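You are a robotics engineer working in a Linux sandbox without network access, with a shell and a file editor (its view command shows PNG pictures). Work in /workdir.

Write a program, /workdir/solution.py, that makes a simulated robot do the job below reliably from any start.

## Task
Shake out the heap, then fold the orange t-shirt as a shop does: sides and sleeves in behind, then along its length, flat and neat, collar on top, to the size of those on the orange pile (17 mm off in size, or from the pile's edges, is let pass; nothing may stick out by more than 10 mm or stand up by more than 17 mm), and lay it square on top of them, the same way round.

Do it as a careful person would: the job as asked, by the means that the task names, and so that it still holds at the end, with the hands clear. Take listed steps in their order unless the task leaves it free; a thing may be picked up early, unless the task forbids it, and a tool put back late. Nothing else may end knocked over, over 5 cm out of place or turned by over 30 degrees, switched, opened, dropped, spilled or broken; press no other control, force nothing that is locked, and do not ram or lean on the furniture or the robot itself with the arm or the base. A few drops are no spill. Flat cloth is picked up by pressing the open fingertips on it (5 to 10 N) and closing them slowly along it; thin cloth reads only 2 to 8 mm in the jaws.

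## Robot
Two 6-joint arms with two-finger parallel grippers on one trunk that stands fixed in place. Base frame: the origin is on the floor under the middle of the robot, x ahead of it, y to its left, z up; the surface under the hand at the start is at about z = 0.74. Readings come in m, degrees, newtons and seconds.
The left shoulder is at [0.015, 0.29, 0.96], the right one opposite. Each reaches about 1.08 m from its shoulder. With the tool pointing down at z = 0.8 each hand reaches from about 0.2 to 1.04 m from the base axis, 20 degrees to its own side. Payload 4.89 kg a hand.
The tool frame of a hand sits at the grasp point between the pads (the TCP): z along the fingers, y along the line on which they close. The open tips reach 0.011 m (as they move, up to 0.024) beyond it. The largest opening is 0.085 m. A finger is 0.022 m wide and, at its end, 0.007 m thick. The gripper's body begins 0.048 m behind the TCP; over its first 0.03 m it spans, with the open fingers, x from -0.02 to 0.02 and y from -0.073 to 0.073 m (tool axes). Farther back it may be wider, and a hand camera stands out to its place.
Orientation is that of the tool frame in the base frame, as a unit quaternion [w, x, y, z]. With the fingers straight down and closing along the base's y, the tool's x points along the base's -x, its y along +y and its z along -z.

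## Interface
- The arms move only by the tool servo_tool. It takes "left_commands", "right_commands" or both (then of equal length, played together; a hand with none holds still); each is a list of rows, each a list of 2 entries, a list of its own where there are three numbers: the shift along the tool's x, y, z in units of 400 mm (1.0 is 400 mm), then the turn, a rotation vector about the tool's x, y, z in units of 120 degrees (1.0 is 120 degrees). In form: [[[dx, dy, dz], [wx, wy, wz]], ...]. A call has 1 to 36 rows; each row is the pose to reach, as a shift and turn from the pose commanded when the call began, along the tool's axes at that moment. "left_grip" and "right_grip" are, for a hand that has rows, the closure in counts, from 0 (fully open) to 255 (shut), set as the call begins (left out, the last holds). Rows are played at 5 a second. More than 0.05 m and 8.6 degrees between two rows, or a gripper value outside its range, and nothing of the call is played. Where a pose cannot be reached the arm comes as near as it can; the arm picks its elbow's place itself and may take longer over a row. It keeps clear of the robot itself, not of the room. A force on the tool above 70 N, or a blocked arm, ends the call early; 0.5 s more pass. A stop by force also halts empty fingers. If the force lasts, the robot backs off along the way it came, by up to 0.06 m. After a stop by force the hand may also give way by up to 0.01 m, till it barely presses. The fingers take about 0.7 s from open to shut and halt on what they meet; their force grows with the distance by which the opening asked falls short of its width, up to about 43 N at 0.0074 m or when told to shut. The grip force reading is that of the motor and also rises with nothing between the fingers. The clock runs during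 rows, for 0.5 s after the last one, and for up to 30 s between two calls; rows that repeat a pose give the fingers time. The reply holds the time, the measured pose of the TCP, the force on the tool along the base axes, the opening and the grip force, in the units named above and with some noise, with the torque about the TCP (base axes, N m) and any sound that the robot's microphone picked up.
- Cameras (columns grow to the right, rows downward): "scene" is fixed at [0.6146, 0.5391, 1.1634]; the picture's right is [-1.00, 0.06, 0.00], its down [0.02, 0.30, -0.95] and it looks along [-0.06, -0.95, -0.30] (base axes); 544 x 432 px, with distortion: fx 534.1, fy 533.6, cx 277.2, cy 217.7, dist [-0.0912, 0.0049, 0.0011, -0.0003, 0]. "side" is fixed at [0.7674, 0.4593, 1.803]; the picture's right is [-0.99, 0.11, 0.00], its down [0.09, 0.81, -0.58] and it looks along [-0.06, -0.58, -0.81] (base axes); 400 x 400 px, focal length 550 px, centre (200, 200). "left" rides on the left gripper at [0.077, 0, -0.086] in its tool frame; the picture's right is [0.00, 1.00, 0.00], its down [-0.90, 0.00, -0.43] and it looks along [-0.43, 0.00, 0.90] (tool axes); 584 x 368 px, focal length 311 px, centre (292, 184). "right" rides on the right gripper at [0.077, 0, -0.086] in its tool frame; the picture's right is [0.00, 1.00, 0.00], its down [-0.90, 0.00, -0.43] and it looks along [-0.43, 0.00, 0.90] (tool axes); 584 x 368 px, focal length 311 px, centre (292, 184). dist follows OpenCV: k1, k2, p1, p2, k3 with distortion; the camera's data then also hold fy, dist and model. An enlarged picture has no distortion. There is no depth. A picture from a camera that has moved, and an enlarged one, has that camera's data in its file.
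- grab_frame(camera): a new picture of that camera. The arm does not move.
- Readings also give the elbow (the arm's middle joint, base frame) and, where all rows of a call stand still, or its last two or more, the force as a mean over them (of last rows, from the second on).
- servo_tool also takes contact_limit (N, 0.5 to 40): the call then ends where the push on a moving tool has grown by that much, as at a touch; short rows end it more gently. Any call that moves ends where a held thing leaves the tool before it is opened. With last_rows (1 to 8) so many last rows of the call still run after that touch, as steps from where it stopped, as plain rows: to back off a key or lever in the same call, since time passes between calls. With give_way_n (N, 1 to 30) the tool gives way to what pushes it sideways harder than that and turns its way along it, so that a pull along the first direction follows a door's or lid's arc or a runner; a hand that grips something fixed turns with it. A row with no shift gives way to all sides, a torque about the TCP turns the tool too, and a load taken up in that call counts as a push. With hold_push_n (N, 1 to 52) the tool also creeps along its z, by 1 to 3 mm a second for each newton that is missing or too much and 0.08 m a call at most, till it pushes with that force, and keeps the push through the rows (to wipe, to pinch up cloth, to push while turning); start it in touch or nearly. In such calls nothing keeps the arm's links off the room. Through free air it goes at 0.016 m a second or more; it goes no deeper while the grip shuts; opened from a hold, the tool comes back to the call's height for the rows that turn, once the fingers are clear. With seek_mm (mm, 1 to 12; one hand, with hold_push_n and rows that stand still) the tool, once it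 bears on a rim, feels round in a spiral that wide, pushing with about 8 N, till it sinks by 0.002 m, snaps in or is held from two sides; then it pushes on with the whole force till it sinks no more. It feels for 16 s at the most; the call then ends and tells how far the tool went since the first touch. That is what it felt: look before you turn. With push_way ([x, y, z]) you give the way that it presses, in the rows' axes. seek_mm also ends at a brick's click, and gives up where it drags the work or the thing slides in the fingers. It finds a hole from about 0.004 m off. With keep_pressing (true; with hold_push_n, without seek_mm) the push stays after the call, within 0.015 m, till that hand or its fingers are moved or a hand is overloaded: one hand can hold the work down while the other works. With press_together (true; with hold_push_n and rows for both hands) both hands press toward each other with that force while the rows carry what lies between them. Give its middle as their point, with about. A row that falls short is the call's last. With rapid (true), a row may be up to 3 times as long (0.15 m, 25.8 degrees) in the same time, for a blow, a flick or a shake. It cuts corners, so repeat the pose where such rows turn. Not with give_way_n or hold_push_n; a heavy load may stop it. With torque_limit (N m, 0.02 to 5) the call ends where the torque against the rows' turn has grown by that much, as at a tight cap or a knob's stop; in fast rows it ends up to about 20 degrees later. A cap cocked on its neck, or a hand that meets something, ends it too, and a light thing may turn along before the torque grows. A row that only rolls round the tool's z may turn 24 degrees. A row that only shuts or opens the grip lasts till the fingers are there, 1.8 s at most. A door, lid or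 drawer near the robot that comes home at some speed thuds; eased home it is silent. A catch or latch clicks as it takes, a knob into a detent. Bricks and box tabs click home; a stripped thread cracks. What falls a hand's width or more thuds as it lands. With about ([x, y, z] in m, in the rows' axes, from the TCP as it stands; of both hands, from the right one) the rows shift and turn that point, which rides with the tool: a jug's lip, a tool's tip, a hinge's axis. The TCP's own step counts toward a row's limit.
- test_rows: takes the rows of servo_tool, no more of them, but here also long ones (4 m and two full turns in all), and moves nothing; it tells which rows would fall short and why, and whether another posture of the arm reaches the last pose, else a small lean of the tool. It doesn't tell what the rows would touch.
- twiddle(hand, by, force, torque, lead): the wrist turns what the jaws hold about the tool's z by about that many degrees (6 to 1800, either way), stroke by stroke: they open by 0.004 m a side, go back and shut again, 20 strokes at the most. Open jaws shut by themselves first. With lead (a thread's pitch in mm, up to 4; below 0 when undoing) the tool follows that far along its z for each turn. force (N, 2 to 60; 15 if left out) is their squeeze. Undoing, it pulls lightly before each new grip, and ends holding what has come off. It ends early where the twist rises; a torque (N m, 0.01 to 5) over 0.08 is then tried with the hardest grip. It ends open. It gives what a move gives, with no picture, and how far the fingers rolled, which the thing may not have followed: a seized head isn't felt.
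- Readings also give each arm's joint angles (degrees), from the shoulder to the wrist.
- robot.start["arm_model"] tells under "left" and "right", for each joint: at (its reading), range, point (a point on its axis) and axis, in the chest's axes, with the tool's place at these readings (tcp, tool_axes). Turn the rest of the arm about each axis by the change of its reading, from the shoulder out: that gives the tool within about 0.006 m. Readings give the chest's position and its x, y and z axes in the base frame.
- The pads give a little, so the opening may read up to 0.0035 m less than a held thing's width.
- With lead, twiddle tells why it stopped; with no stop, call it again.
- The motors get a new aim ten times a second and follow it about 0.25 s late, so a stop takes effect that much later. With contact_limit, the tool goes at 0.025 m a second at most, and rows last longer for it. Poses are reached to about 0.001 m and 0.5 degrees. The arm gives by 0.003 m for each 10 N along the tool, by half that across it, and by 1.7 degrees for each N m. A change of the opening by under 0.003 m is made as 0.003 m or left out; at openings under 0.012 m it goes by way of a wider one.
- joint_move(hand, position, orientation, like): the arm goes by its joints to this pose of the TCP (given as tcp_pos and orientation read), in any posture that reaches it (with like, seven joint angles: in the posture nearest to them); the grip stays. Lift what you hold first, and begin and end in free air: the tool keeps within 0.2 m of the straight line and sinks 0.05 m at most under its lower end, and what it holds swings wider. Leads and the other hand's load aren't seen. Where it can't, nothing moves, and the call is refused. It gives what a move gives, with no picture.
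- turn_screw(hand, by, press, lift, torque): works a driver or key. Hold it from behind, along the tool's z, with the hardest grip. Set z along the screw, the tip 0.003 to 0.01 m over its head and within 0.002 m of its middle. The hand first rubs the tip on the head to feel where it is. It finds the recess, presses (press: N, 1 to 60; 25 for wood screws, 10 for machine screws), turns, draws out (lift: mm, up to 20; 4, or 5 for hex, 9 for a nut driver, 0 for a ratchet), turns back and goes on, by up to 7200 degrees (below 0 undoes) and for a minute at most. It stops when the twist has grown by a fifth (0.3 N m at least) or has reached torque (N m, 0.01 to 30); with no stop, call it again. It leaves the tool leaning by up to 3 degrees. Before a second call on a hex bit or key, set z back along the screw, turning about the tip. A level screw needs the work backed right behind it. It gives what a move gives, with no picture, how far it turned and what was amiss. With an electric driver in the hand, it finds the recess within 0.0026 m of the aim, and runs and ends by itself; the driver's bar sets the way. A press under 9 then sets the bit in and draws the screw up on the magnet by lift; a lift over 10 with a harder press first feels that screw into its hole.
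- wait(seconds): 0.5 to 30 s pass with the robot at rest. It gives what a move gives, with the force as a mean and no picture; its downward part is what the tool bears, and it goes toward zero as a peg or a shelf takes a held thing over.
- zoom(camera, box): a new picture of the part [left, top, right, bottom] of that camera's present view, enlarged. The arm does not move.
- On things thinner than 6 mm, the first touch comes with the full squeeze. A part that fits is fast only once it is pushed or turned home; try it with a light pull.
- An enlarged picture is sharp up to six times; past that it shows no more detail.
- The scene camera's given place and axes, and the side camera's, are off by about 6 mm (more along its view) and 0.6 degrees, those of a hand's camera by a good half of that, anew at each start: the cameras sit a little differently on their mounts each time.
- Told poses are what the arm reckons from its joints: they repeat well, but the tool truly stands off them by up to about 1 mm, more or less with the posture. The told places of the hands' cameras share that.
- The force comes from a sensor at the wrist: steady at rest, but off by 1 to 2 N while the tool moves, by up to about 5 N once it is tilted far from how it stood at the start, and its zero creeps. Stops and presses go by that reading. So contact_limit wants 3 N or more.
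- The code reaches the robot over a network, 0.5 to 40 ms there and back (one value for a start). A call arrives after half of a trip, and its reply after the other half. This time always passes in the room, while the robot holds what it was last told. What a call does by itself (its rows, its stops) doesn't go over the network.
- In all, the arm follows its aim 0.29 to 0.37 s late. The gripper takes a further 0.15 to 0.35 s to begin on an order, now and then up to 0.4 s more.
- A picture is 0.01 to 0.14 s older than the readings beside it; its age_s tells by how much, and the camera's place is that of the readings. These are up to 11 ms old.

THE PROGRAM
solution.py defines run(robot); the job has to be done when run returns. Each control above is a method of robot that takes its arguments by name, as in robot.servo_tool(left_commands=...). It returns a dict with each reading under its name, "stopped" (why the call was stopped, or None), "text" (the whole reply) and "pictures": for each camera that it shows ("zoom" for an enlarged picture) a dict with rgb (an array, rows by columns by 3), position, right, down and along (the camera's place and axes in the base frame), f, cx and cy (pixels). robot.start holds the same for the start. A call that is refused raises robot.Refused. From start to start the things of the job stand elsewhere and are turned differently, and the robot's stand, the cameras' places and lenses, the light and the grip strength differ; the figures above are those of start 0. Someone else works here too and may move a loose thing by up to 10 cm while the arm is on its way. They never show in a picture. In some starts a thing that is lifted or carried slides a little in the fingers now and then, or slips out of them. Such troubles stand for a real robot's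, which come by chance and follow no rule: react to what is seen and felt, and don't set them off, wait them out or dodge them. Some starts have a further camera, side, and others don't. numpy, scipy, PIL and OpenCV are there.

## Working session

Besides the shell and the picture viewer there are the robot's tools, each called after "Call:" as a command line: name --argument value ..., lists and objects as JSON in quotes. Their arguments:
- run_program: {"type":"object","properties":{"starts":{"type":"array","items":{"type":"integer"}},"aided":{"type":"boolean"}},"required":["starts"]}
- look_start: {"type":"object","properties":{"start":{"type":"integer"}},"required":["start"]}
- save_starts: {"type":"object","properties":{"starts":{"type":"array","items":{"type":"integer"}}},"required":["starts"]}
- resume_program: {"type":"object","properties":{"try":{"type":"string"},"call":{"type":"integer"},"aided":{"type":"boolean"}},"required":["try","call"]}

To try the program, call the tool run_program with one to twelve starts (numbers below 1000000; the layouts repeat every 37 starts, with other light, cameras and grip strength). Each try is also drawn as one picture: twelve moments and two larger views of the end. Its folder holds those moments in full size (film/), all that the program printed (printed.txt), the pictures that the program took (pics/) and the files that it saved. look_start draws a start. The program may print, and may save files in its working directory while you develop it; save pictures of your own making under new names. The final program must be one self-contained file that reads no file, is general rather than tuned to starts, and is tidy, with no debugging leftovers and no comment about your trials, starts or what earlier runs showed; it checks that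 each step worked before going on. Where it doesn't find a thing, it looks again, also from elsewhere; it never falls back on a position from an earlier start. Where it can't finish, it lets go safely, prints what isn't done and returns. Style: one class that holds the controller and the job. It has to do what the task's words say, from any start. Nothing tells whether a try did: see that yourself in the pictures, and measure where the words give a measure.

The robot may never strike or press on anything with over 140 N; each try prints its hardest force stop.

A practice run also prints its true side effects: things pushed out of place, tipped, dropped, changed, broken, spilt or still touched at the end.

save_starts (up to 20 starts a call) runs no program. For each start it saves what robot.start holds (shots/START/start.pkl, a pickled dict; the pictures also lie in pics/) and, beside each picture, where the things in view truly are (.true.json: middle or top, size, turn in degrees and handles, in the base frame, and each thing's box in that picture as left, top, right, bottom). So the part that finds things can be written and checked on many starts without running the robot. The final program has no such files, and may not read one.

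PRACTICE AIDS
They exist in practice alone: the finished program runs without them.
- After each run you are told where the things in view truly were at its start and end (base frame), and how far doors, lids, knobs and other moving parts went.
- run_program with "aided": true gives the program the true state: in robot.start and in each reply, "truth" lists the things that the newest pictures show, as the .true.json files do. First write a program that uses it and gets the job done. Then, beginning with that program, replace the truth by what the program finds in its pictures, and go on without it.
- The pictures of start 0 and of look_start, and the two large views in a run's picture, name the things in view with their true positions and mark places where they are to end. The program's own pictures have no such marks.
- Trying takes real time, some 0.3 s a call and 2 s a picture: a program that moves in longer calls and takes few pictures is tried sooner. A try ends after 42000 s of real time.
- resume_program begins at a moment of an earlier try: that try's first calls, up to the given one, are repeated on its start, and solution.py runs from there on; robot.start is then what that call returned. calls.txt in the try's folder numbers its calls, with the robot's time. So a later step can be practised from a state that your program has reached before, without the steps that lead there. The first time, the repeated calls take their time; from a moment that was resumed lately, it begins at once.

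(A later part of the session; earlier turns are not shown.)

Call:
run_program --starts '[1,2,3,4,5,6,7,8,9,10,13,26]' --aided true

```text
start 1: the program ran to its end; ended at 7 s after 9 calls; force stops 0; side effects: none; picture: runs/005_start1/film.png
truly, at the start (base frame, m): orange t-shirt middle [0.775, -0.262, 0.772], its own corners (two of the hem, then the upper outer ends) [[0.696, -0.251, 0.741], [0.769, -0.258, 0.741], [0.804, -0.369, 0.741], [0.736, -0.176, 0.741]], the middle of its top edge [0.852, -0.301, 0.745], 21% lying open; folded orange t-shirt middle [0.432, -0.374, 0.771], turned -91.0 degrees; folded orange t-shirt middle [0.442, -0.372, 0.75], turned -94.0 degrees
truly, at the end (base frame, m): orange t-shirt middle [0.775, -0.262, 0.772], its own corners (two of the hem, then the upper outer ends) [[0.696, -0.251, 0.741], [0.769, -0.258, 0.741], [0.804, -0.369, 0.741], [0.736, -0.176, 0.741]], the middle of its top edge [0.852, -0.301, 0.745], 21% lying open
, -0.262, 0.772], 'corners': [[0.686, -0.193, 0.744], [0.798, -0.387, 0.748], [0.863, -0.325, 0.742], [0.725, -0.151, 0.743]], 'top_z': 0.851, 'own_corners': [[0.696, -0.251, 0.741], [0.769, -0.258, 0.741], [0.804, -0.369, 0.741], [0.736, -0.176, 0.741]], 'lies_open': 0.21, 'neck': [0.852, -0.301, 0.745]}]
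snap 02_survey_left real=7 [{'name': 'orange t-shirt', 'centre': [0.775, -0.262, 0.772], 'corners': [[0.686, -0.193, 0.744], [0.798, -0.387, 0.748], [0.863, -0.325, 0.742], [0.725, -0.151, 0.743]], 'top_z': 0.851, 'own_corners': [[0.696, -0.251, 0.741], [0.769, -0.258, 0.741], [0.804, -0.369, 0.741], [0.736, -0.176, 0.741]], 'lies_open': 0.21, 'neck': [0.852, -0.301, 0.745]}]
[go] t=4.3 real=10 l [0.5038, 0.3, 1.2477] o0.0851 F[-0.4, -0.6, -0.5] r [0.4858, -0.3736, 1.0981] o0.0851 F[0.2, 0.7, 0.6] stop=None
snap 03_pile_right real=11 [{'name': 'orange t-shirt', 'centre': [0.775, -0.262, 0.772], 'corners': [[0.686, -0.193, 0.744], [0.798, -0.387, 0.748], [0.863, -0.325, 0.742], [0.725, -0.151, 0.743]], 'top_z': 0.851, 'own_corners': [[0.696, -0.251, 0.741], [0.769, -0.258, 0.741], [0.804, -0.369, 0.741], [0.736, -0.176, 0.741]], 'lies_open': 0.21, 'neck': [0.852, -0.301, 0.745]}]
snap 04_pilez_right real=12 [{'name': 'orange t-shirt', 'centre': [0.775, -0.262, 0.772], 'corners': [[0.686, -0.193, 0.744], [0.798, -0.387, 0.748], [0.863, -0.325, 0.742], [0.725, -0.151, 0.743]], 'top_z': 0.851, 'own_corners': [[0.696, -0.251, 0.741], [0.769, -0.258, 0.741], [0.804, -0.369, 0.741], [0.736, -0.176, 0.741]], 'lies_open': 0.21, 'neck': [0.852, -0.301, 0.745]}]
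[go] t=7.1 real=16 l [0.5037, 0.3001, 1.2478] o0.0851 F[-0.7, -0.6, 0.0] r [0.7895, -0.2614, 1.1036] o0.0851 F[-0.6, 0.2, 0.3] stop=None
snap 05_heap_right real=17 [{'name': 'orange t-shirt', 'centre': [0.775, -0.262, 0.772], 'corners': [[0.686, -0.193, 0.744], [0.798, -0.387, 0.748], [0.863, -0.325, 0.742], [0.725, -0.151, 0.743]], 'top_z': 0.851, 'own_corners': [[0.696, -0.251, 0.741], [0.769, -0.258, 0.741], [0.804, -0.369, 0.741], [0.736, -0.176, 0.741]], 'lies_open': 0.21, 'neck': [0.852, -0.301, 0.745]}]
snap 06_heapz_right real=18 [{'name': 'orange t-shirt', 'centre': [0.775, -0.262, 0.772], 'corners': [[0.686, -0.193, 0.744], [0.798, -0.387, 0.748], [0.863, -0.325, 0.742], [0.725, -0.151, 0.743]], 'top_z': 0.851, 'own_corners': [[0.696, -0.251, 0.741], [0.769, -0.258, 0.741], [0.804, -0.369, 0.741], [0.736, -0.176, 0.741]], 'lies_open': 0.21, 'neck': [0.852, -0.301, 0.745]}]
WALL 1798538938.5045965

start 2: the program ran to its end; ended at 7 s after 9 calls; force stops 0; side effects: none; picture: runs/005_start2/film.png
truly, at the start (base frame, m): orange t-shirt middle [0.763, -0.206, 0.772], its own corners (two of the hem, then the upper outer ends) [[0.684, -0.202, 0.741], [0.757, -0.201, 0.741], [0.802, -0.309, 0.741], [0.716, -0.124, 0.741]], the middle of its top edge [0.844, -0.236, 0.745], 21% lying open; folded orange t-shirt middle [0.443, -0.255, 0.771], turned -73.0 degrees; folded orange t-shirt middle [0.452, -0.244, 0.75], turned -75.0 degrees
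truly, at the end (base frame, m): orange t-shirt middle [0.763, -0.206, 0.772], its own corners (two of the hem, then the upper outer ends) [[0.684, -0.202, 0.741], [0.757, -0.201, 0.741], [0.802, -0.309, 0.741], [0.716, -0.124, 0.741]], the middle of its top edge [0.844, -0.236, 0.745], 21% lying open
': [0.763, -0.206, 0.772], 'corners': [[0.668, -0.145, 0.744], [0.799, -0.328, 0.748], [0.857, -0.259, 0.742], [0.702, -0.1, 0.743]], 'top_z': 0.851, 'own_corners': [[0.684, -0.202, 0.741], [0.757, -0.201, 0.741], [0.802, -0.309, 0.741], [0.716, -0.124, 0.741]], 'lies_open': 0.21, 'neck': [0.844, -0.236, 0.745]}]
snap 02_survey_left real=7 [{'name': 'orange t-shirt', 'centre': [0.763, -0.206, 0.772], 'corners': [[0.668, -0.145, 0.744], [0.799, -0.328, 0.748], [0.857, -0.259, 0.742], [0.702, -0.1, 0.743]], 'top_z': 0.851, 'own_corners': [[0.684, -0.202, 0.741], [0.757, -0.201, 0.741], [0.802, -0.309, 0.741], [0.716, -0.124, 0.741]], 'lies_open': 0.21, 'neck': [0.844, -0.236, 0.745]}]
[go] t=4.2 real=11 l [0.504, 0.2999, 1.2482] o0.0852 F[-0.2, -0.2, -0.5] r [0.4966, -0.2544, 1.0982] o0.0852 F[0.4, -1.0, 0.2] stop=None
snap 03_pile_right real=11 [{'name': 'orange t-shirt', 'centre': [0.763, -0.206, 0.772], 'corners': [[0.668, -0.145, 0.744], [0.799, -0.328, 0.748], [0.857, -0.259, 0.742], [0.702, -0.1, 0.743]], 'top_z': 0.851, 'own_corners': [[0.684, -0.202, 0.741], [0.757, -0.201, 0.741], [0.802, -0.309, 0.741], [0.716, -0.124, 0.741]], 'lies_open': 0.21, 'neck': [0.844, -0.236, 0.745]}]
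snap 04_pilez_right real=12 [{'name': 'orange t-shirt', 'centre': [0.763, -0.206, 0.772], 'corners': [[0.668, -0.145, 0.744], [0.799, -0.328, 0.748], [0.857, -0.259, 0.742], [0.702, -0.1, 0.743]], 'top_z': 0.851, 'own_corners': [[0.684, -0.202, 0.741], [0.757, -0.201, 0.741], [0.802, -0.309, 0.741], [0.716, -0.124, 0.741]], 'lies_open': 0.21, 'neck': [0.844, -0.236, 0.745]}]
[go] t=6.7 real=16 l [0.5041, 0.3001, 1.2482] o0.0852 F[-0.3, -0.7, 0.0] r [0.7782, -0.2079, 1.1049] o0.0852 F[0.4, -1.0, 0.1] stop=None
snap 05_heap_right real=17 [{'name': 'orange t-shirt', 'centre': [0.763, -0.206, 0.772], 'corners': [[0.668, -0.145, 0.744], [0.799, -0.328, 0.748], [0.857, -0.259, 0.742], [0.702, -0.1, 0.743]], 'top_z': 0.851, 'own_corners': [[0.684, -0.202, 0.741], [0.757, -0.201, 0.741], [0.802, -0.309, 0.741], [0.716, -0.124, 0.741]], 'lies_open': 0.21, 'neck': [0.844, -0.236, 0.745]}]
snap 06_heapz_right real=18 [{'name': 'orange t-shirt', 'centre': [0.763, -0.206, 0.772], 'corners': [[0.668, -0.145, 0.744], [0.799, -0.328, 0.748], [0.857, -0.259, 0.742], [0.702, -0.1, 0.743]], 'top_z': 0.851, 'own_corners': [[0.684, -0.202, 0.741], [0.757, -0.201, 0.741], [0.802, -0.309, 0.741], [0.716, -0.124, 0.741]], 'lies_open': 0.21, 'neck': [0.844, -0.236, 0.745]}]
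WALL 1798538938.5802286

start 3: the program ran to its end; ended at 7 s after 9 calls; force stops 0; side effects: none; picture: runs/005_start3/film.png
truly, at the start (base frame, m): orange t-shirt middle [0.728, -0.131, 0.772], its own corners (two of the hem, then the upper outer ends) [[0.649, -0.139, 0.741], [0.721, -0.128, 0.741], [0.781, -0.228, 0.741], [0.67, -0.057, 0.741]], the middle of its top edge [0.812, -0.15, 0.745], 20% lying open; folded orange t-shirt middle [0.409, -0.283, 0.771], turned -91.0 degrees; folded orange t-shirt middle [0.419, -0.28, 0.75], turned -93.0 degrees
truly, at the end (base frame, m): orange t-shirt middle [0.728, -0.131, 0.772], its own corners (two of the hem, then the upper outer ends) [[0.649, -0.139, 0.741], [0.721, -0.128, 0.741], [0.781, -0.228, 0.741], [0.67, -0.057, 0.741]], the middle of its top edge [0.812, -0.15, 0.745], 20% lying open
rt', 'centre': [0.728, -0.131, 0.772], 'corners': [[0.625, -0.085, 0.744], [0.78, -0.247, 0.748], [0.829, -0.171, 0.742], [0.653, -0.035, 0.743]], 'top_z': 0.851, 'own_corners': [[0.649, -0.139, 0.741], [0.721, -0.128, 0.741], [0.781, -0.228, 0.741], [0.67, -0.057, 0.741]], 'lies_open': 0.2, 'neck': [0.812, -0.15, 0.745]}]
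snap 02_survey_left real=7 [{'name': 'orange t-shirt', 'centre': [0.728, -0.131, 0.772], 'corners': [[0.625, -0.085, 0.744], [0.78, -0.247, 0.748], [0.829, -0.171, 0.742], [0.653, -0.035, 0.743]], 'top_z': 0.851, 'own_corners': [[0.649, -0.139, 0.741], [0.721, -0.128, 0.741], [0.781, -0.228, 0.741], [0.67, -0.057, 0.741]], 'lies_open': 0.2, 'neck': [0.812, -0.15, 0.745]}]
[go] t=4.3 real=13 l [0.5035, 0.2995, 1.2482] o0.0851 F[-0.5, -0.3, 0.0] r [0.4621, -0.2836, 1.0983] o0.0851 F[-0.3, 1.2, -0.5] stop=None
snap 03_pile_right real=14 [{'name': 'orange t-shirt', 'centre': [0.728, -0.131, 0.772], 'corners': [[0.625, -0.085, 0.744], [0.78, -0.247, 0.748], [0.829, -0.171, 0.742], [0.653, -0.035, 0.743]], 'top_z': 0.851, 'own_corners': [[0.649, -0.139, 0.741], [0.721, -0.128, 0.741], [0.781, -0.228, 0.741], [0.67, -0.057, 0.741]], 'lies_open': 0.2, 'neck': [0.812, -0.15, 0.745]}]
snap 04_pilez_right real=14 [{'name': 'orange t-shirt', 'centre': [0.728, -0.131, 0.772], 'corners': [[0.625, -0.085, 0.744], [0.78, -0.247, 0.748], [0.829, -0.171, 0.742], [0.653, -0.035, 0.743]], 'top_z': 0.851, 'own_corners': [[0.649, -0.139, 0.741], [0.721, -0.128, 0.741], [0.781, -0.228, 0.741], [0.67, -0.057, 0.741]], 'lies_open': 0.2, 'neck': [0.812, -0.15, 0.745]}]
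[go] t=6.8 real=19 l [0.5035, 0.2998, 1.2482] o0.0851 F[-0.2, 0.5, 0.0] r [0.7427, -0.1309, 1.1047] o0.0851 F[0.4, 0.0, -1.1] stop=None
snap 05_heap_right real=20 [{'name': 'orange t-shirt', 'centre': [0.728, -0.131, 0.772], 'corners': [[0.625, -0.085, 0.744], [0.78, -0.247, 0.748], [0.829, -0.171, 0.742], [0.653, -0.035, 0.743]], 'top_z': 0.851, 'own_corners': [[0.649, -0.139, 0.741], [0.721, -0.128, 0.741], [0.781, -0.228, 0.741], [0.67, -0.057, 0.741]], 'lies_open': 0.2, 'neck': [0.812, -0.15, 0.745]}]
snap 06_heapz_right real=21 [{'name': 'orange t-shirt', 'centre': [0.728, -0.131, 0.772], 'corners': [[0.625, -0.085, 0.744], [0.78, -0.247, 0.748], [0.829, -0.171, 0.742], [0.653, -0.035, 0.743]], 'top_z': 0.851, 'own_corners': [[0.649, -0.139, 0.741], [0.721, -0.128, 0.741], [0.781, -0.228, 0.741], [0.67, -0.057, 0.741]], 'lies_open': 0.2, 'neck': [0.812, -0.15, 0.745]}]
WALL 1798538919.2557695

start 4: the program ran to its end; ended at 8 s after 9 calls; force stops 0; side effects: none; picture: runs/005_start4/film.png
truly, at the start (base frame, m): orange t-shirt middle [0.734, -0.171, 0.772], its own corners (two of the hem, then the upper outer ends) [[0.656, -0.185, 0.741], [0.727, -0.168, 0.741], [0.795, -0.263, 0.741], [0.67, -0.101, 0.741]], the middle of its top edge [0.82, -0.183, 0.745], 21% lying open; folded orange t-shirt middle [0.52, -0.426, 0.771], turned -97.0 degrees; folded orange t-shirt middle [0.53, -0.429, 0.75], turned -99.0 degrees
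truly, at the end (base frame, m): orange t-shirt middle [0.734, -0.171, 0.772], its own corners (two of the hem, then the upper outer ends) [[0.656, -0.185, 0.741], [0.727, -0.168, 0.741], [0.795, -0.263, 0.741], [0.67, -0.101, 0.741]], the middle of its top edge [0.82, -0.183, 0.745], 21% lying open
e': [0.734, -0.171, 0.772], 'corners': [[0.628, -0.133, 0.744], [0.796, -0.282, 0.748], [0.838, -0.203, 0.742], [0.651, -0.081, 0.743]], 'top_z': 0.851, 'own_corners': [[0.656, -0.185, 0.741], [0.727, -0.168, 0.741], [0.795, -0.263, 0.741], [0.67, -0.101, 0.741]], 'lies_open': 0.21, 'neck': [0.82, -0.183, 0.745]}]
snap 02_survey_left real=7 [{'name': 'orange t-shirt', 'centre': [0.734, -0.171, 0.772], 'corners': [[0.628, -0.133, 0.744], [0.796, -0.282, 0.748], [0.838, -0.203, 0.742], [0.651, -0.081, 0.743]], 'top_z': 0.851, 'own_corners': [[0.656, -0.185, 0.741], [0.727, -0.168, 0.741], [0.795, -0.263, 0.741], [0.67, -0.101, 0.741]], 'lies_open': 0.21, 'neck': [0.82, -0.183, 0.745]}]
[go] t=4.9 real=12 l [0.5039, 0.2997, 1.2476] o0.0852 F[0.4, 0.4, -0.4] r [0.5733, -0.426, 1.0971] o0.0852 F[-0.5, -0.1, 0.0] stop=None
snap 03_pile_right real=13 [{'name': 'orange t-shirt', 'centre': [0.734, -0.171, 0.772], 'corners': [[0.628, -0.133, 0.744], [0.796, -0.282, 0.748], [0.838, -0.203, 0.742], [0.651, -0.081, 0.743]], 'top_z': 0.851, 'own_corners': [[0.656, -0.185, 0.741], [0.727, -0.168, 0.741], [0.795, -0.263, 0.741], [0.67, -0.101, 0.741]], 'lies_open': 0.21, 'neck': [0.82, -0.183, 0.745]}]
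snap 04_pilez_right real=13 [{'name': 'orange t-shirt', 'centre': [0.734, -0.171, 0.772], 'corners': [[0.628, -0.133, 0.744], [0.796, -0.282, 0.748], [0.838, -0.203, 0.742], [0.651, -0.081, 0.743]], 'top_z': 0.851, 'own_corners': [[0.656, -0.185, 0.741], [0.727, -0.168, 0.741], [0.795, -0.263, 0.741], [0.67, -0.101, 0.741]], 'lies_open': 0.21, 'neck': [0.82, -0.183, 0.745]}]
[go] t=7.5 real=20 l [0.5038, 0.2997, 1.2476] o0.0852 F[0.4, 0.0, -0.3] r [0.7471, -0.1702, 1.1051] o0.0852 F[-0.1, 0.6, -0.6] stop=None
snap 05_heap_right real=21 [{'name': 'orange t-shirt', 'centre': [0.734, -0.171, 0.772], 'corners': [[0.628, -0.133, 0.744], [0.796, -0.282, 0.748], [0.838, -0.203, 0.742], [0.651, -0.081, 0.743]], 'top_z': 0.851, 'own_corners': [[0.656, -0.185, 0.741], [0.727, -0.168, 0.741], [0.795, -0.263, 0.741], [0.67, -0.101, 0.741]], 'lies_open': 0.21, 'neck': [0.82, -0.183, 0.745]}]
snap 06_heapz_right real=21 [{'name': 'orange t-shirt', 'centre': [0.734, -0.171, 0.772], 'corners': [[0.628, -0.133, 0.744], [0.796, -0.282, 0.748], [0.838, -0.203, 0.742], [0.651, -0.081, 0.743]], 'top_z': 0.851, 'own_corners': [[0.656, -0.185, 0.741], [0.727, -0.168, 0.741], [0.795, -0.263, 0.741], [0.67, -0.101, 0.741]], 'lies_open': 0.21, 'neck': [0.82, -0.183, 0.745]}]
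WALL 1798538919.5069597

start 5: the program ran to its end; ended at 8 s after 9 calls; force stops 0; side effects: none; picture: runs/005_start5/film.png
truly, at the start (base frame, m): orange t-shirt middle [0.657, -0.122, 0.772], its own corners (two of the hem, then the upper outer ends) [[0.578, -0.123, 0.741], [0.651, -0.118, 0.741], [0.703, -0.222, 0.741], [0.605, -0.043, 0.741]], the middle of its top edge [0.74, -0.147, 0.745], 20% lying open; folded orange t-shirt middle [0.424, -0.426, 0.771], turned -99.0 degrees; folded orange t-shirt middle [0.434, -0.429, 0.75], turned -101.0 degrees
truly, at the end (base frame, m): orange t-shirt middle [0.657, -0.122, 0.772], its own corners (two of the hem, then the upper outer ends) [[0.578, -0.123, 0.741], [0.651, -0.118, 0.741], [0.703, -0.222, 0.741], [0.605, -0.043, 0.741]], the middle of its top edge [0.74, -0.147, 0.745], 20% lying open
irt', 'centre': [0.657, -0.122, 0.772], 'corners': [[0.558, -0.067, 0.744], [0.701, -0.241, 0.748], [0.755, -0.169, 0.742], [0.59, -0.02, 0.743]], 'top_z': 0.851, 'own_corners': [[0.578, -0.123, 0.741], [0.651, -0.118, 0.741], [0.703, -0.222, 0.741], [0.605, -0.043, 0.741]], 'lies_open': 0.2, 'neck': [0.74, -0.147, 0.745]}]
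snap 02_survey_left real=7 [{'name': 'orange t-shirt', 'centre': [0.657, -0.122, 0.772], 'corners': [[0.558, -0.067, 0.744], [0.701, -0.241, 0.748], [0.755, -0.169, 0.742], [0.59, -0.02, 0.743]], 'top_z': 0.851, 'own_corners': [[0.578, -0.123, 0.741], [0.651, -0.118, 0.741], [0.703, -0.222, 0.741], [0.605, -0.043, 0.741]], 'lies_open': 0.2, 'neck': [0.74, -0.147, 0.745]}]
[go] t=4.8 real=11 l [0.5039, 0.2998, 1.2476] o0.0853 F[-0.7, -0.6, -0.2] r [0.4773, -0.426, 1.0977] o0.0853 F[0.0, 0.8, 1.4] stop=None
snap 03_pile_right real=12 [{'name': 'orange t-shirt', 'centre': [0.657, -0.122, 0.772], 'corners': [[0.558, -0.067, 0.744], [0.701, -0.241, 0.748], [0.755, -0.169, 0.742], [0.59, -0.02, 0.743]], 'top_z': 0.851, 'own_corners': [[0.578, -0.123, 0.741], [0.651, -0.118, 0.741], [0.703, -0.222, 0.741], [0.605, -0.043, 0.741]], 'lies_open': 0.2, 'neck': [0.74, -0.147, 0.745]}]
snap 04_pilez_right real=12 [{'name': 'orange t-shirt', 'centre': [0.657, -0.122, 0.772], 'corners': [[0.558, -0.067, 0.744], [0.701, -0.241, 0.748], [0.755, -0.169, 0.742], [0.59, -0.02, 0.743]], 'top_z': 0.851, 'own_corners': [[0.578, -0.123, 0.741], [0.651, -0.118, 0.741], [0.703, -0.222, 0.741], [0.605, -0.043, 0.741]], 'lies_open': 0.2, 'neck': [0.74, -0.147, 0.745]}]
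[go] t=7.7 real=17 l [0.5038, 0.2999, 1.2477] o0.0853 F[-0.8, -0.7, -0.1] r [0.6716, -0.1219, 1.1052] o0.0853 F[-0.4, 0.2, 0.4] stop=None
snap 05_heap_right real=18 [{'name': 'orange t-shirt', 'centre': [0.657, -0.122, 0.772], 'corners': [[0.558, -0.067, 0.744], [0.701, -0.241, 0.748], [0.755, -0.169, 0.742], [0.59, -0.02, 0.743]], 'top_z': 0.851, 'own_corners': [[0.578, -0.123, 0.741], [0.651, -0.118, 0.741], [0.703, -0.222, 0.741], [0.605, -0.043, 0.741]], 'lies_open': 0.2, 'neck': [0.74, -0.147, 0.745]}]
snap 06_heapz_right real=19 [{'name': 'orange t-shirt', 'centre': [0.657, -0.122, 0.772], 'corners': [[0.558, -0.067, 0.744], [0.701, -0.241, 0.748], [0.755, -0.169, 0.742], [0.59, -0.02, 0.743]], 'top_z': 0.851, 'own_corners': [[0.578, -0.123, 0.741], [0.651, -0.118, 0.741], [0.703, -0.222, 0.741], [0.605, -0.043, 0.741]], 'lies_open': 0.2, 'neck': [0.74, -0.147, 0.745]}]
WALL 1798538941.022814

start 6: the program ran to its end; ended at 7 s after 9 calls; force stops 0; side effects: none; picture: runs/005_start6/film.png
truly, at the start (base frame, m): orange t-shirt middle [0.819, -0.127, 0.772], its own corners (two of the hem, then the upper outer ends) [[0.748, -0.161, 0.741], [0.812, -0.126, 0.741], [0.902, -0.199, 0.741], [0.739, -0.077, 0.741]], the middle of its top edge [0.905, -0.116, 0.745], 21% lying open; folded orange t-shirt middle [0.54, -0.359, 0.771], turned -122.0 degrees; folded orange t-shirt middle [0.549, -0.356, 0.75], turned -125.0 degrees
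truly, at the end (base frame, m): orange t-shirt middle [0.819, -0.127, 0.772], its own corners (two of the hem, then the upper outer ends) [[0.748, -0.161, 0.741], [0.812, -0.126, 0.741], [0.902, -0.199, 0.741], [0.739, -0.077, 0.741]], the middle of its top edge [0.905, -0.116, 0.745], 21% lying open
.819, -0.127, 0.772], 'corners': [[0.707, -0.118, 0.744], [0.908, -0.218, 0.748], [0.928, -0.13, 0.742], [0.716, -0.062, 0.743]], 'top_z': 0.851, 'own_corners': [[0.748, -0.161, 0.741], [0.812, -0.126, 0.741], [0.902, -0.199, 0.741], [0.739, -0.077, 0.741]], 'lies_open': 0.21, 'neck': [0.905, -0.116, 0.745]}]
snap 02_survey_left real=6 [{'name': 'orange t-shirt', 'centre': [0.819, -0.127, 0.772], 'corners': [[0.707, -0.118, 0.744], [0.908, -0.218, 0.748], [0.928, -0.13, 0.742], [0.716, -0.062, 0.743]], 'top_z': 0.851, 'own_corners': [[0.748, -0.161, 0.741], [0.812, -0.126, 0.741], [0.902, -0.199, 0.741], [0.739, -0.077, 0.741]], 'lies_open': 0.21, 'neck': [0.905, -0.116, 0.745]}]
[go] t=4.4 real=11 l [0.504, 0.2998, 1.2473] o0.0852 F[-0.8, 0.0, 0.2] r [0.5942, -0.3591, 1.0981] o0.0852 F[-0.9, -0.4, 1.1] stop=None
snap 03_pile_right real=12 [{'name': 'orange t-shirt', 'centre': [0.819, -0.127, 0.772], 'corners': [[0.707, -0.118, 0.744], [0.908, -0.218, 0.748], [0.928, -0.13, 0.742], [0.716, -0.062, 0.743]], 'top_z': 0.851, 'own_corners': [[0.748, -0.161, 0.741], [0.812, -0.126, 0.741], [0.902, -0.199, 0.741], [0.739, -0.077, 0.741]], 'lies_open': 0.21, 'neck': [0.905, -0.116, 0.745]}]
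snap 04_pilez_right real=13 [{'name': 'orange t-shirt', 'centre': [0.819, -0.127, 0.772], 'corners': [[0.707, -0.118, 0.744], [0.908, -0.218, 0.748], [0.928, -0.13, 0.742], [0.716, -0.062, 0.743]], 'top_z': 0.851, 'own_corners': [[0.748, -0.161, 0.741], [0.812, -0.126, 0.741], [0.902, -0.199, 0.741], [0.739, -0.077, 0.741]], 'lies_open': 0.21, 'neck': [0.905, -0.116, 0.745]}]
[go] t=7.0 real=18 l [0.5037, 0.3001, 1.2474] o0.0852 F[-0.7, 0.4, 0.1] r [0.8053, -0.1535, 1.1021] o0.0852 F[-1.1, -0.9, 0.6] stop=None
snap 05_heap_right real=19 [{'name': 'orange t-shirt', 'centre': [0.819, -0.127, 0.772], 'corners': [[0.707, -0.118, 0.744], [0.908, -0.218, 0.748], [0.928, -0.13, 0.742], [0.716, -0.062, 0.743]], 'top_z': 0.851, 'own_corners': [[0.748, -0.161, 0.741], [0.812, -0.126, 0.741], [0.902, -0.199, 0.741], [0.739, -0.077, 0.741]], 'lies_open': 0.21, 'neck': [0.905, -0.116, 0.745]}]
snap 06_heapz_right real=19 [{'name': 'orange t-shirt', 'centre': [0.819, -0.127, 0.772], 'corners': [[0.707, -0.118, 0.744], [0.908, -0.218, 0.748], [0.928, -0.13, 0.742], [0.716, -0.062, 0.743]], 'top_z': 0.851, 'own_corners': [[0.748, -0.161, 0.741], [0.812, -0.126, 0.741], [0.902, -0.199, 0.741], [0.739, -0.077, 0.741]], 'lies_open': 0.21, 'neck': [0.905, -0.116, 0.745]}]
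WALL 1798538916.8147776

start 7: the program ran to its end; ended at 8 s after 9 calls; force stops 0; side effects: none; picture: runs/005_start7/film.png
truly, at the start (base frame, m): orange t-shirt middle [0.721, -0.31, 0.772], its own corners (two of the hem, then the upper outer ends) [[0.642, -0.3, 0.741], [0.715, -0.305, 0.741], [0.751, -0.416, 0.741], [0.681, -0.224, 0.741]], the middle of its top edge [0.799, -0.348, 0.745], 21% lying open; folded orange t-shirt middle [0.426, -0.54, 0.771], turned -103.0 degrees; folded orange t-shirt middle [0.435, -0.54, 0.75], turned -106.0 degrees
truly, at the end (base frame, m): orange t-shirt middle [0.721, -0.31, 0.772], its own corners (two of the hem, then the upper outer ends) [[0.642, -0.3, 0.741], [0.715, -0.305, 0.741], [0.751, -0.416, 0.741], [0.681, -0.224, 0.741]], the middle of its top edge [0.799, -0.348, 0.745], 21% lying open
ange t-shirt', 'centre': [0.721, -0.31, 0.772], 'corners': [[0.631, -0.241, 0.744], [0.746, -0.435, 0.748], [0.81, -0.372, 0.742], [0.67, -0.199, 0.743]], 'top_z': 0.851, 'own_corners': [[0.642, -0.3, 0.741], [0.715, -0.305, 0.741], [0.751, -0.416, 0.741], [0.681, -0.224, 0.741]], 'lies_open': 0.21, 'neck': [0.799, -0.348, 0.745]}]
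snap 02_survey_left real=7 [{'name': 'orange t-shirt', 'centre': [0.721, -0.31, 0.772], 'corners': [[0.631, -0.241, 0.744], [0.746, -0.435, 0.748], [0.81, -0.372, 0.742], [0.67, -0.199, 0.743]], 'top_z': 0.851, 'own_corners': [[0.642, -0.3, 0.741], [0.715, -0.305, 0.741], [0.751, -0.416, 0.741], [0.681, -0.224, 0.741]], 'lies_open': 0.21, 'neck': [0.799, -0.348, 0.745]}]
[go] t=5.5 real=12 l [0.5034, 0.2997, 1.2477] o0.0850 F[0.4, 0.0, 0.0] r [0.4789, -0.5402, 1.0982] o0.0850 F[0.0, 0.4, 0.6] stop=None
snap 03_pile_right real=13 [{'name': 'orange t-shirt', 'centre': [0.721, -0.31, 0.772], 'corners': [[0.631, -0.241, 0.744], [0.746, -0.435, 0.748], [0.81, -0.372, 0.742], [0.67, -0.199, 0.743]], 'top_z': 0.851, 'own_corners': [[0.642, -0.3, 0.741], [0.715, -0.305, 0.741], [0.751, -0.416, 0.741], [0.681, -0.224, 0.741]], 'lies_open': 0.21, 'neck': [0.799, -0.348, 0.745]}]
snap 04_pilez_right real=13 [{'name': 'orange t-shirt', 'centre': [0.721, -0.31, 0.772], 'corners': [[0.631, -0.241, 0.744], [0.746, -0.435, 0.748], [0.81, -0.372, 0.742], [0.67, -0.199, 0.743]], 'top_z': 0.851, 'own_corners': [[0.642, -0.3, 0.741], [0.715, -0.305, 0.741], [0.751, -0.416, 0.741], [0.681, -0.224, 0.741]], 'lies_open': 0.21, 'neck': [0.799, -0.348, 0.745]}]
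[go] t=8.3 real=19 l [0.5034, 0.2999, 1.2478] o0.0850 F[0.0, -0.3, 0.0] r [0.7353, -0.3089, 1.1046] o0.0850 F[-0.5, 0.1, 0.1] stop=None
snap 05_heap_right real=19 [{'name': 'orange t-shirt', 'centre': [0.721, -0.31, 0.772], 'corners': [[0.631, -0.241, 0.744], [0.746, -0.435, 0.748], [0.81, -0.372, 0.742], [0.67, -0.199, 0.743]], 'top_z': 0.851, 'own_corners': [[0.642, -0.3, 0.741], [0.715, -0.305, 0.741], [0.751, -0.416, 0.741], [0.681, -0.224, 0.741]], 'lies_open': 0.21, 'neck': [0.799, -0.348, 0.745]}]
snap 06_heapz_right real=20 [{'name': 'orange t-shirt', 'centre': [0.721, -0.31, 0.772], 'corners': [[0.631, -0.241, 0.744], [0.746, -0.435, 0.748], [0.81, -0.372, 0.742], [0.67, -0.199, 0.743]], 'top_z': 0.851, 'own_corners': [[0.642, -0.3, 0.741], [0.715, -0.305, 0.741], [0.751, -0.416, 0.741], [0.681, -0.224, 0.741]], 'lies_open': 0.21, 'neck': [0.799, -0.348, 0.745]}]
WALL 1798538942.1851702

start 8: the program ran to its end; ended at 9 s after 9 calls; force stops 0; side effects: none; picture: runs/005_start8/film.png
truly, at the start (base frame, m): orange t-shirt middle [0.821, -0.335, 0.772], its own corners (two of the hem, then the upper outer ends) [[0.748, -0.367, 0.741], [0.813, -0.334, 0.741], [0.902, -0.409, 0.741], [0.742, -0.283, 0.741]], the middle of its top edge [0.907, -0.326, 0.745], 20% lying open; folded orange t-shirt middle [0.601, -0.622, 0.771], turned -68.0 degrees; folded orange t-shirt middle [0.609, -0.614, 0.75], turned -70.0 degrees
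truly, at the end (base frame, m): orange t-shirt middle [0.821, -0.335, 0.772], its own corners (two of the hem, then the upper outer ends) [[0.748, -0.367, 0.741], [0.813, -0.334, 0.741], [0.902, -0.409, 0.741], [0.742, -0.283, 0.741]], the middle of its top edge [0.907, -0.326, 0.745], 20% lying open
21, -0.335, 0.772], 'corners': [[0.708, -0.324, 0.744], [0.907, -0.428, 0.748], [0.929, -0.341, 0.742], [0.719, -0.268, 0.743]], 'top_z': 0.851, 'own_corners': [[0.748, -0.367, 0.741], [0.813, -0.334, 0.741], [0.902, -0.409, 0.741], [0.742, -0.283, 0.741]], 'lies_open': 0.2, 'neck': [0.907, -0.326, 0.745]}]
snap 02_survey_left real=8 [{'name': 'orange t-shirt', 'centre': [0.821, -0.335, 0.772], 'corners': [[0.708, -0.324, 0.744], [0.907, -0.428, 0.748], [0.929, -0.341, 0.742], [0.719, -0.268, 0.743]], 'top_z': 0.851, 'own_corners': [[0.748, -0.367, 0.741], [0.813, -0.334, 0.741], [0.902, -0.409, 0.741], [0.742, -0.283, 0.741]], 'lies_open': 0.2, 'neck': [0.907, -0.326, 0.745]}]
[go] t=6.1 real=13 l [0.5042, 0.2995, 1.2484] o0.0853 F[-0.6, -0.9, 1.2] r [0.6544, -0.6233, 1.0987] o0.0853 F[-0.5, -0.1, 0.9] stop=None
snap 03_pile_right real=14 [{'name': 'orange t-shirt', 'centre': [0.821, -0.335, 0.772], 'corners': [[0.708, -0.324, 0.744], [0.907, -0.428, 0.748], [0.929, -0.341, 0.742], [0.719, -0.268, 0.743]], 'top_z': 0.851, 'own_corners': [[0.748, -0.367, 0.741], [0.813, -0.334, 0.741], [0.902, -0.409, 0.741], [0.742, -0.283, 0.741]], 'lies_open': 0.2, 'neck': [0.907, -0.326, 0.745]}]
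snap 04_pilez_right real=15 [{'name': 'orange t-shirt', 'centre': [0.821, -0.335, 0.772], 'corners': [[0.708, -0.324, 0.744], [0.907, -0.428, 0.748], [0.929, -0.341, 0.742], [0.719, -0.268, 0.743]], 'top_z': 0.851, 'own_corners': [[0.748, -0.367, 0.741], [0.813, -0.334, 0.741], [0.902, -0.409, 0.741], [0.742, -0.283, 0.741]], 'lies_open': 0.2, 'neck': [0.907, -0.326, 0.745]}]
[go] t=9.0 real=21 l [0.5041, 0.2992, 1.2483] o0.0853 F[-1.0, -0.5, 0.2] r [0.8361, -0.3352, 1.1039] o0.0853 F[0.5, -0.1, 0.7] stop=None
snap 05_heap_right real=21 [{'name': 'orange t-shirt', 'centre': [0.821, -0.335, 0.772], 'corners': [[0.708, -0.324, 0.744], [0.907, -0.428, 0.748], [0.929, -0.341, 0.742], [0.719, -0.268, 0.743]], 'top_z': 0.851, 'own_corners': [[0.748, -0.367, 0.741], [0.813, -0.334, 0.741], [0.902, -0.409, 0.741], [0.742, -0.283, 0.741]], 'lies_open': 0.2, 'neck': [0.907, -0.326, 0.745]}]
snap 06_heapz_right real=22 [{'name': 'orange t-shirt', 'centre': [0.821, -0.335, 0.772], 'corners': [[0.708, -0.324, 0.744], [0.907, -0.428, 0.748], [0.929, -0.341, 0.742], [0.719, -0.268, 0.743]], 'top_z': 0.851, 'own_corners': [[0.748, -0.367, 0.741], [0.813, -0.334, 0.741], [0.902, -0.409, 0.741], [0.742, -0.283, 0.741]], 'lies_open': 0.2, 'neck': [0.907, -0.326, 0.745]}]
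WALL 1798538945.1773725

start 9: the program ran to its end; ended at 8 s after 9 calls; force stops 0; side effects: none; picture: runs/005_start9/film.png
truly, at the start (base frame, m): orange t-shirt middle [0.798, -0.26, 0.772], its own corners (two of the hem, then the upper outer ends) [[0.721, -0.245, 0.741], [0.793, -0.255, 0.741], [0.821, -0.368, 0.741], [0.765, -0.172, 0.741]], the middle of its top edge [0.874, -0.303, 0.745], 20% lying open; folded orange t-shirt middle [0.52, -0.455, 0.771], turned -67.0 degrees; folded orange t-shirt middle [0.527, -0.447, 0.75], turned -70.0 degrees
truly, at the end (base frame, m): orange t-shirt middle [0.798, -0.26, 0.772], its own corners (two of the hem, then the upper outer ends) [[0.721, -0.245, 0.741], [0.793, -0.255, 0.741], [0.821, -0.368, 0.741], [0.765, -0.172, 0.741]], the middle of its top edge [0.874, -0.303, 0.745], 20% lying open
'centre': [0.798, -0.26, 0.772], 'corners': [[0.714, -0.186, 0.744], [0.815, -0.387, 0.748], [0.883, -0.328, 0.742], [0.755, -0.146, 0.743]], 'top_z': 0.851, 'own_corners': [[0.721, -0.245, 0.741], [0.793, -0.255, 0.741], [0.821, -0.368, 0.741], [0.765, -0.172, 0.741]], 'lies_open': 0.2, 'neck': [0.874, -0.303, 0.745]}]
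snap 02_survey_left real=8 [{'name': 'orange t-shirt', 'centre': [0.798, -0.26, 0.772], 'corners': [[0.714, -0.186, 0.744], [0.815, -0.387, 0.748], [0.883, -0.328, 0.742], [0.755, -0.146, 0.743]], 'top_z': 0.851, 'own_corners': [[0.721, -0.245, 0.741], [0.793, -0.255, 0.741], [0.821, -0.368, 0.741], [0.765, -0.172, 0.741]], 'lies_open': 0.2, 'neck': [0.874, -0.303, 0.745]}]
[go] t=5.2 real=12 l [0.5033, 0.3, 1.248] o0.0851 F[-0.6, -0.2, -0.4] r [0.5736, -0.4556, 1.0982] o0.0851 F[-0.4, 1.1, 0.7] stop=None
snap 03_pile_right real=13 [{'name': 'orange t-shirt', 'centre': [0.798, -0.26, 0.772], 'corners': [[0.714, -0.186, 0.744], [0.815, -0.387, 0.748], [0.883, -0.328, 0.742], [0.755, -0.146, 0.743]], 'top_z': 0.851, 'own_corners': [[0.721, -0.245, 0.741], [0.793, -0.255, 0.741], [0.821, -0.368, 0.741], [0.765, -0.172, 0.741]], 'lies_open': 0.2, 'neck': [0.874, -0.303, 0.745]}]
snap 04_pilez_right real=14 [{'name': 'orange t-shirt', 'centre': [0.798, -0.26, 0.772], 'corners': [[0.714, -0.186, 0.744], [0.815, -0.387, 0.748], [0.883, -0.328, 0.742], [0.755, -0.146, 0.743]], 'top_z': 0.851, 'own_corners': [[0.721, -0.245, 0.741], [0.793, -0.255, 0.741], [0.821, -0.368, 0.741], [0.765, -0.172, 0.741]], 'lies_open': 0.2, 'neck': [0.874, -0.303, 0.745]}]
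[go] t=7.8 real=19 l [0.5033, 0.3, 1.2481] o0.0851 F[-0.4, 0.1, 0.3] r [0.8122, -0.2596, 1.1056] o0.0851 F[-0.3, 0.5, 0.0] stop=None
snap 05_heap_right real=20 [{'name': 'orange t-shirt', 'centre': [0.798, -0.26, 0.772], 'corners': [[0.714, -0.186, 0.744], [0.815, -0.387, 0.748], [0.883, -0.328, 0.742], [0.755, -0.146, 0.743]], 'top_z': 0.851, 'own_corners': [[0.721, -0.245, 0.741], [0.793, -0.255, 0.741], [0.821, -0.368, 0.741], [0.765, -0.172, 0.741]], 'lies_open': 0.2, 'neck': [0.874, -0.303, 0.745]}]
snap 06_heapz_right real=20 [{'name': 'orange t-shirt', 'centre': [0.798, -0.26, 0.772], 'corners': [[0.714, -0.186, 0.744], [0.815, -0.387, 0.748], [0.883, -0.328, 0.742], [0.755, -0.146, 0.743]], 'top_z': 0.851, 'own_corners': [[0.721, -0.245, 0.741], [0.793, -0.255, 0.741], [0.821, -0.368, 0.741], [0.765, -0.172, 0.741]], 'lies_open': 0.2, 'neck': [0.874, -0.303, 0.745]}]
WALL 1798538940.7882695

start 10: the program ran to its end; ended at 7 s after 9 calls; force stops 0; side effects: none; picture: runs/005_start10/film.png
truly, at the start (base frame, m): orange t-shirt middle [0.824, -0.184, 0.772], its own corners (two of the hem, then the upper outer ends) [[0.746, -0.196, 0.741], [0.817, -0.181, 0.741], [0.883, -0.278, 0.741], [0.762, -0.113, 0.741]], the middle of its top edge [0.91, -0.199, 0.745], 21% lying open; folded orange t-shirt middle [0.597, -0.39, 0.771], turned -65.0 degrees; folded orange t-shirt middle [0.604, -0.384, 0.75], turned -68.0 degrees
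truly, at the end (base frame, m): orange t-shirt middle [0.824, -0.184, 0.772], its own corners (two of the hem, then the upper outer ends) [[0.746, -0.196, 0.741], [0.817, -0.181, 0.741], [0.883, -0.278, 0.741], [0.762, -0.113, 0.741]], the middle of its top edge [0.91, -0.199, 0.745], 21% lying open; folded orange t-shirt middle [0.597, -0.39, 0.771], turned -65.0 degrees
0.824, -0.184, 0.772], 'corners': [[0.719, -0.143, 0.744], [0.883, -0.297, 0.748], [0.927, -0.219, 0.742], [0.744, -0.092, 0.743]], 'top_z': 0.851, 'own_corners': [[0.746, -0.196, 0.741], [0.817, -0.181, 0.741], [0.883, -0.278, 0.741], [0.762, -0.113, 0.741]], 'lies_open': 0.21, 'neck': [0.91, -0.199, 0.745]}]
snap 02_survey_left real=7 [{'name': 'orange t-shirt', 'centre': [0.824, -0.184, 0.772], 'corners': [[0.719, -0.143, 0.744], [0.883, -0.297, 0.748], [0.927, -0.219, 0.742], [0.744, -0.092, 0.743]], 'top_z': 0.851, 'own_corners': [[0.746, -0.196, 0.741], [0.817, -0.181, 0.741], [0.883, -0.278, 0.741], [0.762, -0.113, 0.741]], 'lies_open': 0.21, 'neck': [0.91, -0.199, 0.745]}]
[go] t=4.5 real=11 l [0.5036, 0.2998, 1.248] o0.0851 F[-0.5, 0.5, 0.3] r [0.6506, -0.3917, 1.0974] o0.0851 F[-0.3, -0.4, 0.1] stop=None
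snap 03_pile_right real=12 [{'name': 'orange t-shirt', 'centre': [0.824, -0.184, 0.772], 'corners': [[0.719, -0.143, 0.744], [0.883, -0.297, 0.748], [0.927, -0.219, 0.742], [0.744, -0.092, 0.743]], 'top_z': 0.851, 'own_corners': [[0.746, -0.196, 0.741], [0.817, -0.181, 0.741], [0.883, -0.278, 0.741], [0.762, -0.113, 0.741]], 'lies_open': 0.21, 'neck': [0.91, -0.199, 0.745]}]
snap 04_pilez_right real=13 [{'name': 'orange t-shirt', 'centre': [0.824, -0.184, 0.772], 'corners': [[0.719, -0.143, 0.744], [0.883, -0.297, 0.748], [0.927, -0.219, 0.742], [0.744, -0.092, 0.743]], 'top_z': 0.851, 'own_corners': [[0.746, -0.196, 0.741], [0.817, -0.181, 0.741], [0.883, -0.278, 0.741], [0.762, -0.113, 0.741]], 'lies_open': 0.21, 'neck': [0.91, -0.199, 0.745]}]
[go] t=6.9 real=18 l [0.5036, 0.2999, 1.248] o0.0851 F[-0.8, 0.3, 0.2] r [0.8213, -0.2014, 1.1033] o0.0851 F[-0.5, -0.1, 0.1] stop=None
snap 05_heap_right real=19 [{'name': 'orange t-shirt', 'centre': [0.824, -0.184, 0.772], 'corners': [[0.719, -0.143, 0.744], [0.883, -0.297, 0.748], [0.927, -0.219, 0.742], [0.744, -0.092, 0.743]], 'top_z': 0.851, 'own_corners': [[0.746, -0.196, 0.741], [0.817, -0.181, 0.741], [0.883, -0.278, 0.741], [0.762, -0.113, 0.741]], 'lies_open': 0.21, 'neck': [0.91, -0.199, 0.745]}]
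snap 06_heapz_right real=20 [{'name': 'orange t-shirt', 'centre': [0.824, -0.184, 0.772], 'corners': [[0.719, -0.143, 0.744], [0.883, -0.297, 0.748], [0.927, -0.219, 0.742], [0.744, -0.092, 0.743]], 'top_z': 0.851, 'own_corners': [[0.746, -0.196, 0.741], [0.817, -0.181, 0.741], [0.883, -0.278, 0.741], [0.762, -0.113, 0.741]], 'lies_open': 0.21, 'neck': [0.91, -0.199, 0.745]}]
WALL 1798538918.4813228

start 13: the program ran to its end; ended at 6 s after 9 calls; force stops 0; side effects: none; picture: runs/005_start13/film.png
truly, at the start (base frame, m): orange t-shirt middle [0.851, -0.253, 0.772], its own corners (two of the hem, then the upper outer ends) [[0.773, -0.267, 0.741], [0.844, -0.251, 0.741], [0.911, -0.346, 0.741], [0.788, -0.183, 0.741]], the middle of its top edge [0.937, -0.267, 0.745], 21% lying open; folded orange t-shirt middle [0.663, -0.415, 0.771], turned -100.0 degrees; folded orange t-shirt middle [0.673, -0.417, 0.75], turned -103.0 degrees
truly, at the end (base frame, m): orange t-shirt middle [0.851, -0.253, 0.772], its own corners (two of the hem, then the upper outer ends) [[0.773, -0.267, 0.741], [0.844, -0.251, 0.741], [0.911, -0.346, 0.741], [0.788, -0.183, 0.741]], the middle of its top edge [0.937, -0.267, 0.745], 21% lying open; folded orange t-shirt middle [0.663, -0.415, 0.771], turned -100.0 degrees; folded orange t-shirt middle [0.673, -0.417, 0.75], turned -103.0 degrees
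851, -0.253, 0.772], 'corners': [[0.745, -0.214, 0.744], [0.911, -0.365, 0.748], [0.954, -0.286, 0.742], [0.769, -0.163, 0.743]], 'top_z': 0.851, 'own_corners': [[0.773, -0.267, 0.741], [0.844, -0.251, 0.741], [0.911, -0.346, 0.741], [0.788, -0.183, 0.741]], 'lies_open': 0.21, 'neck': [0.937, -0.267, 0.745]}]
snap 02_survey_left real=6 [{'name': 'orange t-shirt', 'centre': [0.851, -0.253, 0.772], 'corners': [[0.745, -0.214, 0.744], [0.911, -0.365, 0.748], [0.954, -0.286, 0.742], [0.769, -0.163, 0.743]], 'top_z': 0.851, 'own_corners': [[0.773, -0.267, 0.741], [0.844, -0.251, 0.741], [0.911, -0.346, 0.741], [0.788, -0.183, 0.741]], 'lies_open': 0.21, 'neck': [0.937, -0.267, 0.745]}]
[go] t=4.5 real=11 l [0.5036, 0.2997, 1.2473] o0.0851 F[-0.4, -0.5, 0.3] r [0.7171, -0.4167, 1.097] o0.0851 F[0.5, 1.3, 1.3] stop=None
snap 03_pile_right real=12 [{'name': 'orange t-shirt', 'centre': [0.851, -0.253, 0.772], 'corners': [[0.745, -0.214, 0.744], [0.911, -0.365, 0.748], [0.954, -0.286, 0.742], [0.769, -0.163, 0.743]], 'top_z': 0.851, 'own_corners': [[0.773, -0.267, 0.741], [0.844, -0.251, 0.741], [0.911, -0.346, 0.741], [0.788, -0.183, 0.741]], 'lies_open': 0.21, 'neck': [0.937, -0.267, 0.745]}]
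snap 04_pilez_right real=12 [{'name': 'orange t-shirt', 'centre': [0.851, -0.253, 0.772], 'corners': [[0.745, -0.214, 0.744], [0.911, -0.365, 0.748], [0.954, -0.286, 0.742], [0.769, -0.163, 0.743]], 'top_z': 0.851, 'own_corners': [[0.773, -0.267, 0.741], [0.844, -0.251, 0.741], [0.911, -0.346, 0.741], [0.788, -0.183, 0.741]], 'lies_open': 0.21, 'neck': [0.937, -0.267, 0.745]}]
[go] t=6.2 real=15 l [0.503, 0.3002, 1.2474] o0.0851 F[-1.2, -0.1, 1.2] r [0.8354, -0.2831, 1.104] o0.0851 F[0.8, 0.3, 0.7] stop=None
snap 05_heap_right real=17 [{'name': 'orange t-shirt', 'centre': [0.851, -0.253, 0.772], 'corners': [[0.745, -0.214, 0.744], [0.911, -0.365, 0.748], [0.954, -0.286, 0.742], [0.769, -0.163, 0.743]], 'top_z': 0.851, 'own_corners': [[0.773, -0.267, 0.741], [0.844, -0.251, 0.741], [0.911, -0.346, 0.741], [0.788, -0.183, 0.741]], 'lies_open': 0.21, 'neck': [0.937, -0.267, 0.745]}]
snap 06_heapz_right real=17 [{'name': 'orange t-shirt', 'centre': [0.851, -0.253, 0.772], 'corners': [[0.745, -0.214, 0.744], [0.911, -0.365, 0.748], [0.954, -0.286, 0.742], [0.769, -0.163, 0.743]], 'top_z': 0.851, 'own_corners': [[0.773, -0.267, 0.741], [0.844, -0.251, 0.741], [0.911, -0.346, 0.741], [0.788, -0.183, 0.741]], 'lies_open': 0.21, 'neck': [0.937, -0.267, 0.745]}]
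WALL 1798538915.416196

start 26: the program ran to its end; ended at 8 s after 9 calls; force stops 0; side effects: none; picture: runs/005_start26/film.png
truly, at the start (base frame, m): orange t-shirt middle [0.719, -0.416, 0.772], its own corners (two of the hem, then the upper outer ends) [[0.64, -0.425, 0.741], [0.712, -0.413, 0.741], [0.774, -0.512, 0.741], [0.659, -0.343, 0.741]], the middle of its top edge [0.804, -0.434, 0.745], 20% lying open; folded orange t-shirt middle [0.473, -0.559, 0.771], turned -57.0 degrees; folded orange t-shirt middle [0.478, -0.554, 0.75], turned -60.0 degrees
truly, at the end (base frame, m): orange t-shirt middle [0.719, -0.416, 0.772], its own corners (two of the hem, then the upper outer ends) [[0.64, -0.425, 0.741], [0.712, -0.413, 0.741], [0.774, -0.512, 0.741], [0.659, -0.343, 0.741]], the middle of its top edge [0.804, -0.434, 0.745], 20% lying open; folded orange t-shirt middle [0.473, -0.559, 0.771], turned -57.0 degrees
rt', 'centre': [0.719, -0.416, 0.772], 'corners': [[0.615, -0.371, 0.744], [0.773, -0.531, 0.748], [0.82, -0.454, 0.742], [0.642, -0.321, 0.743]], 'top_z': 0.851, 'own_corners': [[0.64, -0.425, 0.741], [0.712, -0.413, 0.741], [0.774, -0.512, 0.741], [0.659, -0.343, 0.741]], 'lies_open': 0.2, 'neck': [0.804, -0.434, 0.745]}]
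snap 02_survey_left real=7 [{'name': 'orange t-shirt', 'centre': [0.719, -0.416, 0.772], 'corners': [[0.615, -0.371, 0.744], [0.773, -0.531, 0.748], [0.82, -0.454, 0.742], [0.642, -0.321, 0.743]], 'top_z': 0.851, 'own_corners': [[0.64, -0.425, 0.741], [0.712, -0.413, 0.741], [0.774, -0.512, 0.741], [0.659, -0.343, 0.741]], 'lies_open': 0.2, 'neck': [0.804, -0.434, 0.745]}]
[go] t=5.5 real=13 l [0.5036, 0.2999, 1.2477] o0.0851 F[0.8, 1.2, 0.4] r [0.5268, -0.5596, 1.0996] o0.0851 F[0.5, -0.9, -0.1] stop=None
snap 03_pile_right real=14 [{'name': 'orange t-shirt', 'centre': [0.719, -0.416, 0.772], 'corners': [[0.615, -0.371, 0.744], [0.773, -0.531, 0.748], [0.82, -0.454, 0.742], [0.642, -0.321, 0.743]], 'top_z': 0.851, 'own_corners': [[0.64, -0.425, 0.741], [0.712, -0.413, 0.741], [0.774, -0.512, 0.741], [0.659, -0.343, 0.741]], 'lies_open': 0.2, 'neck': [0.804, -0.434, 0.745]}]
snap 04_pilez_right real=15 [{'name': 'orange t-shirt', 'centre': [0.719, -0.416, 0.772], 'corners': [[0.615, -0.371, 0.744], [0.773, -0.531, 0.748], [0.82, -0.454, 0.742], [0.642, -0.321, 0.743]], 'top_z': 0.851, 'own_corners': [[0.64, -0.425, 0.741], [0.712, -0.413, 0.741], [0.774, -0.512, 0.741], [0.659, -0.343, 0.741]], 'lies_open': 0.2, 'neck': [0.804, -0.434, 0.745]}]
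[go] t=7.9 real=20 l [0.5036, 0.3, 1.2477] o0.0851 F[0.1, 1.3, 0.4] r [0.7336, -0.4166, 1.1051] o0.0851 F[0.0, -0.6, -0.2] stop=None
snap 05_heap_right real=21 [{'name': 'orange t-shirt', 'centre': [0.719, -0.416, 0.772], 'corners': [[0.615, -0.371, 0.744], [0.773, -0.531, 0.748], [0.82, -0.454, 0.742], [0.642, -0.321, 0.743]], 'top_z': 0.851, 'own_corners': [[0.64, -0.425, 0.741], [0.712, -0.413, 0.741], [0.774, -0.512, 0.741], [0.659, -0.343, 0.741]], 'lies_open': 0.2, 'neck': [0.804, -0.434, 0.745]}]
snap 06_heapz_right real=21 [{'name': 'orange t-shirt', 'centre': [0.719, -0.416, 0.772], 'corners': [[0.615, -0.371, 0.744], [0.773, -0.531, 0.748], [0.82, -0.454, 0.742], [0.642, -0.321, 0.743]], 'top_z': 0.851, 'own_corners': [[0.64, -0.425, 0.741], [0.712, -0.413, 0.741], [0.774, -0.512, 0.741], [0.659, -0.343, 0.741]], 'lies_open': 0.2, 'neck': [0.804, -0.434, 0.745]}]
WALL 1798538918.799106
```

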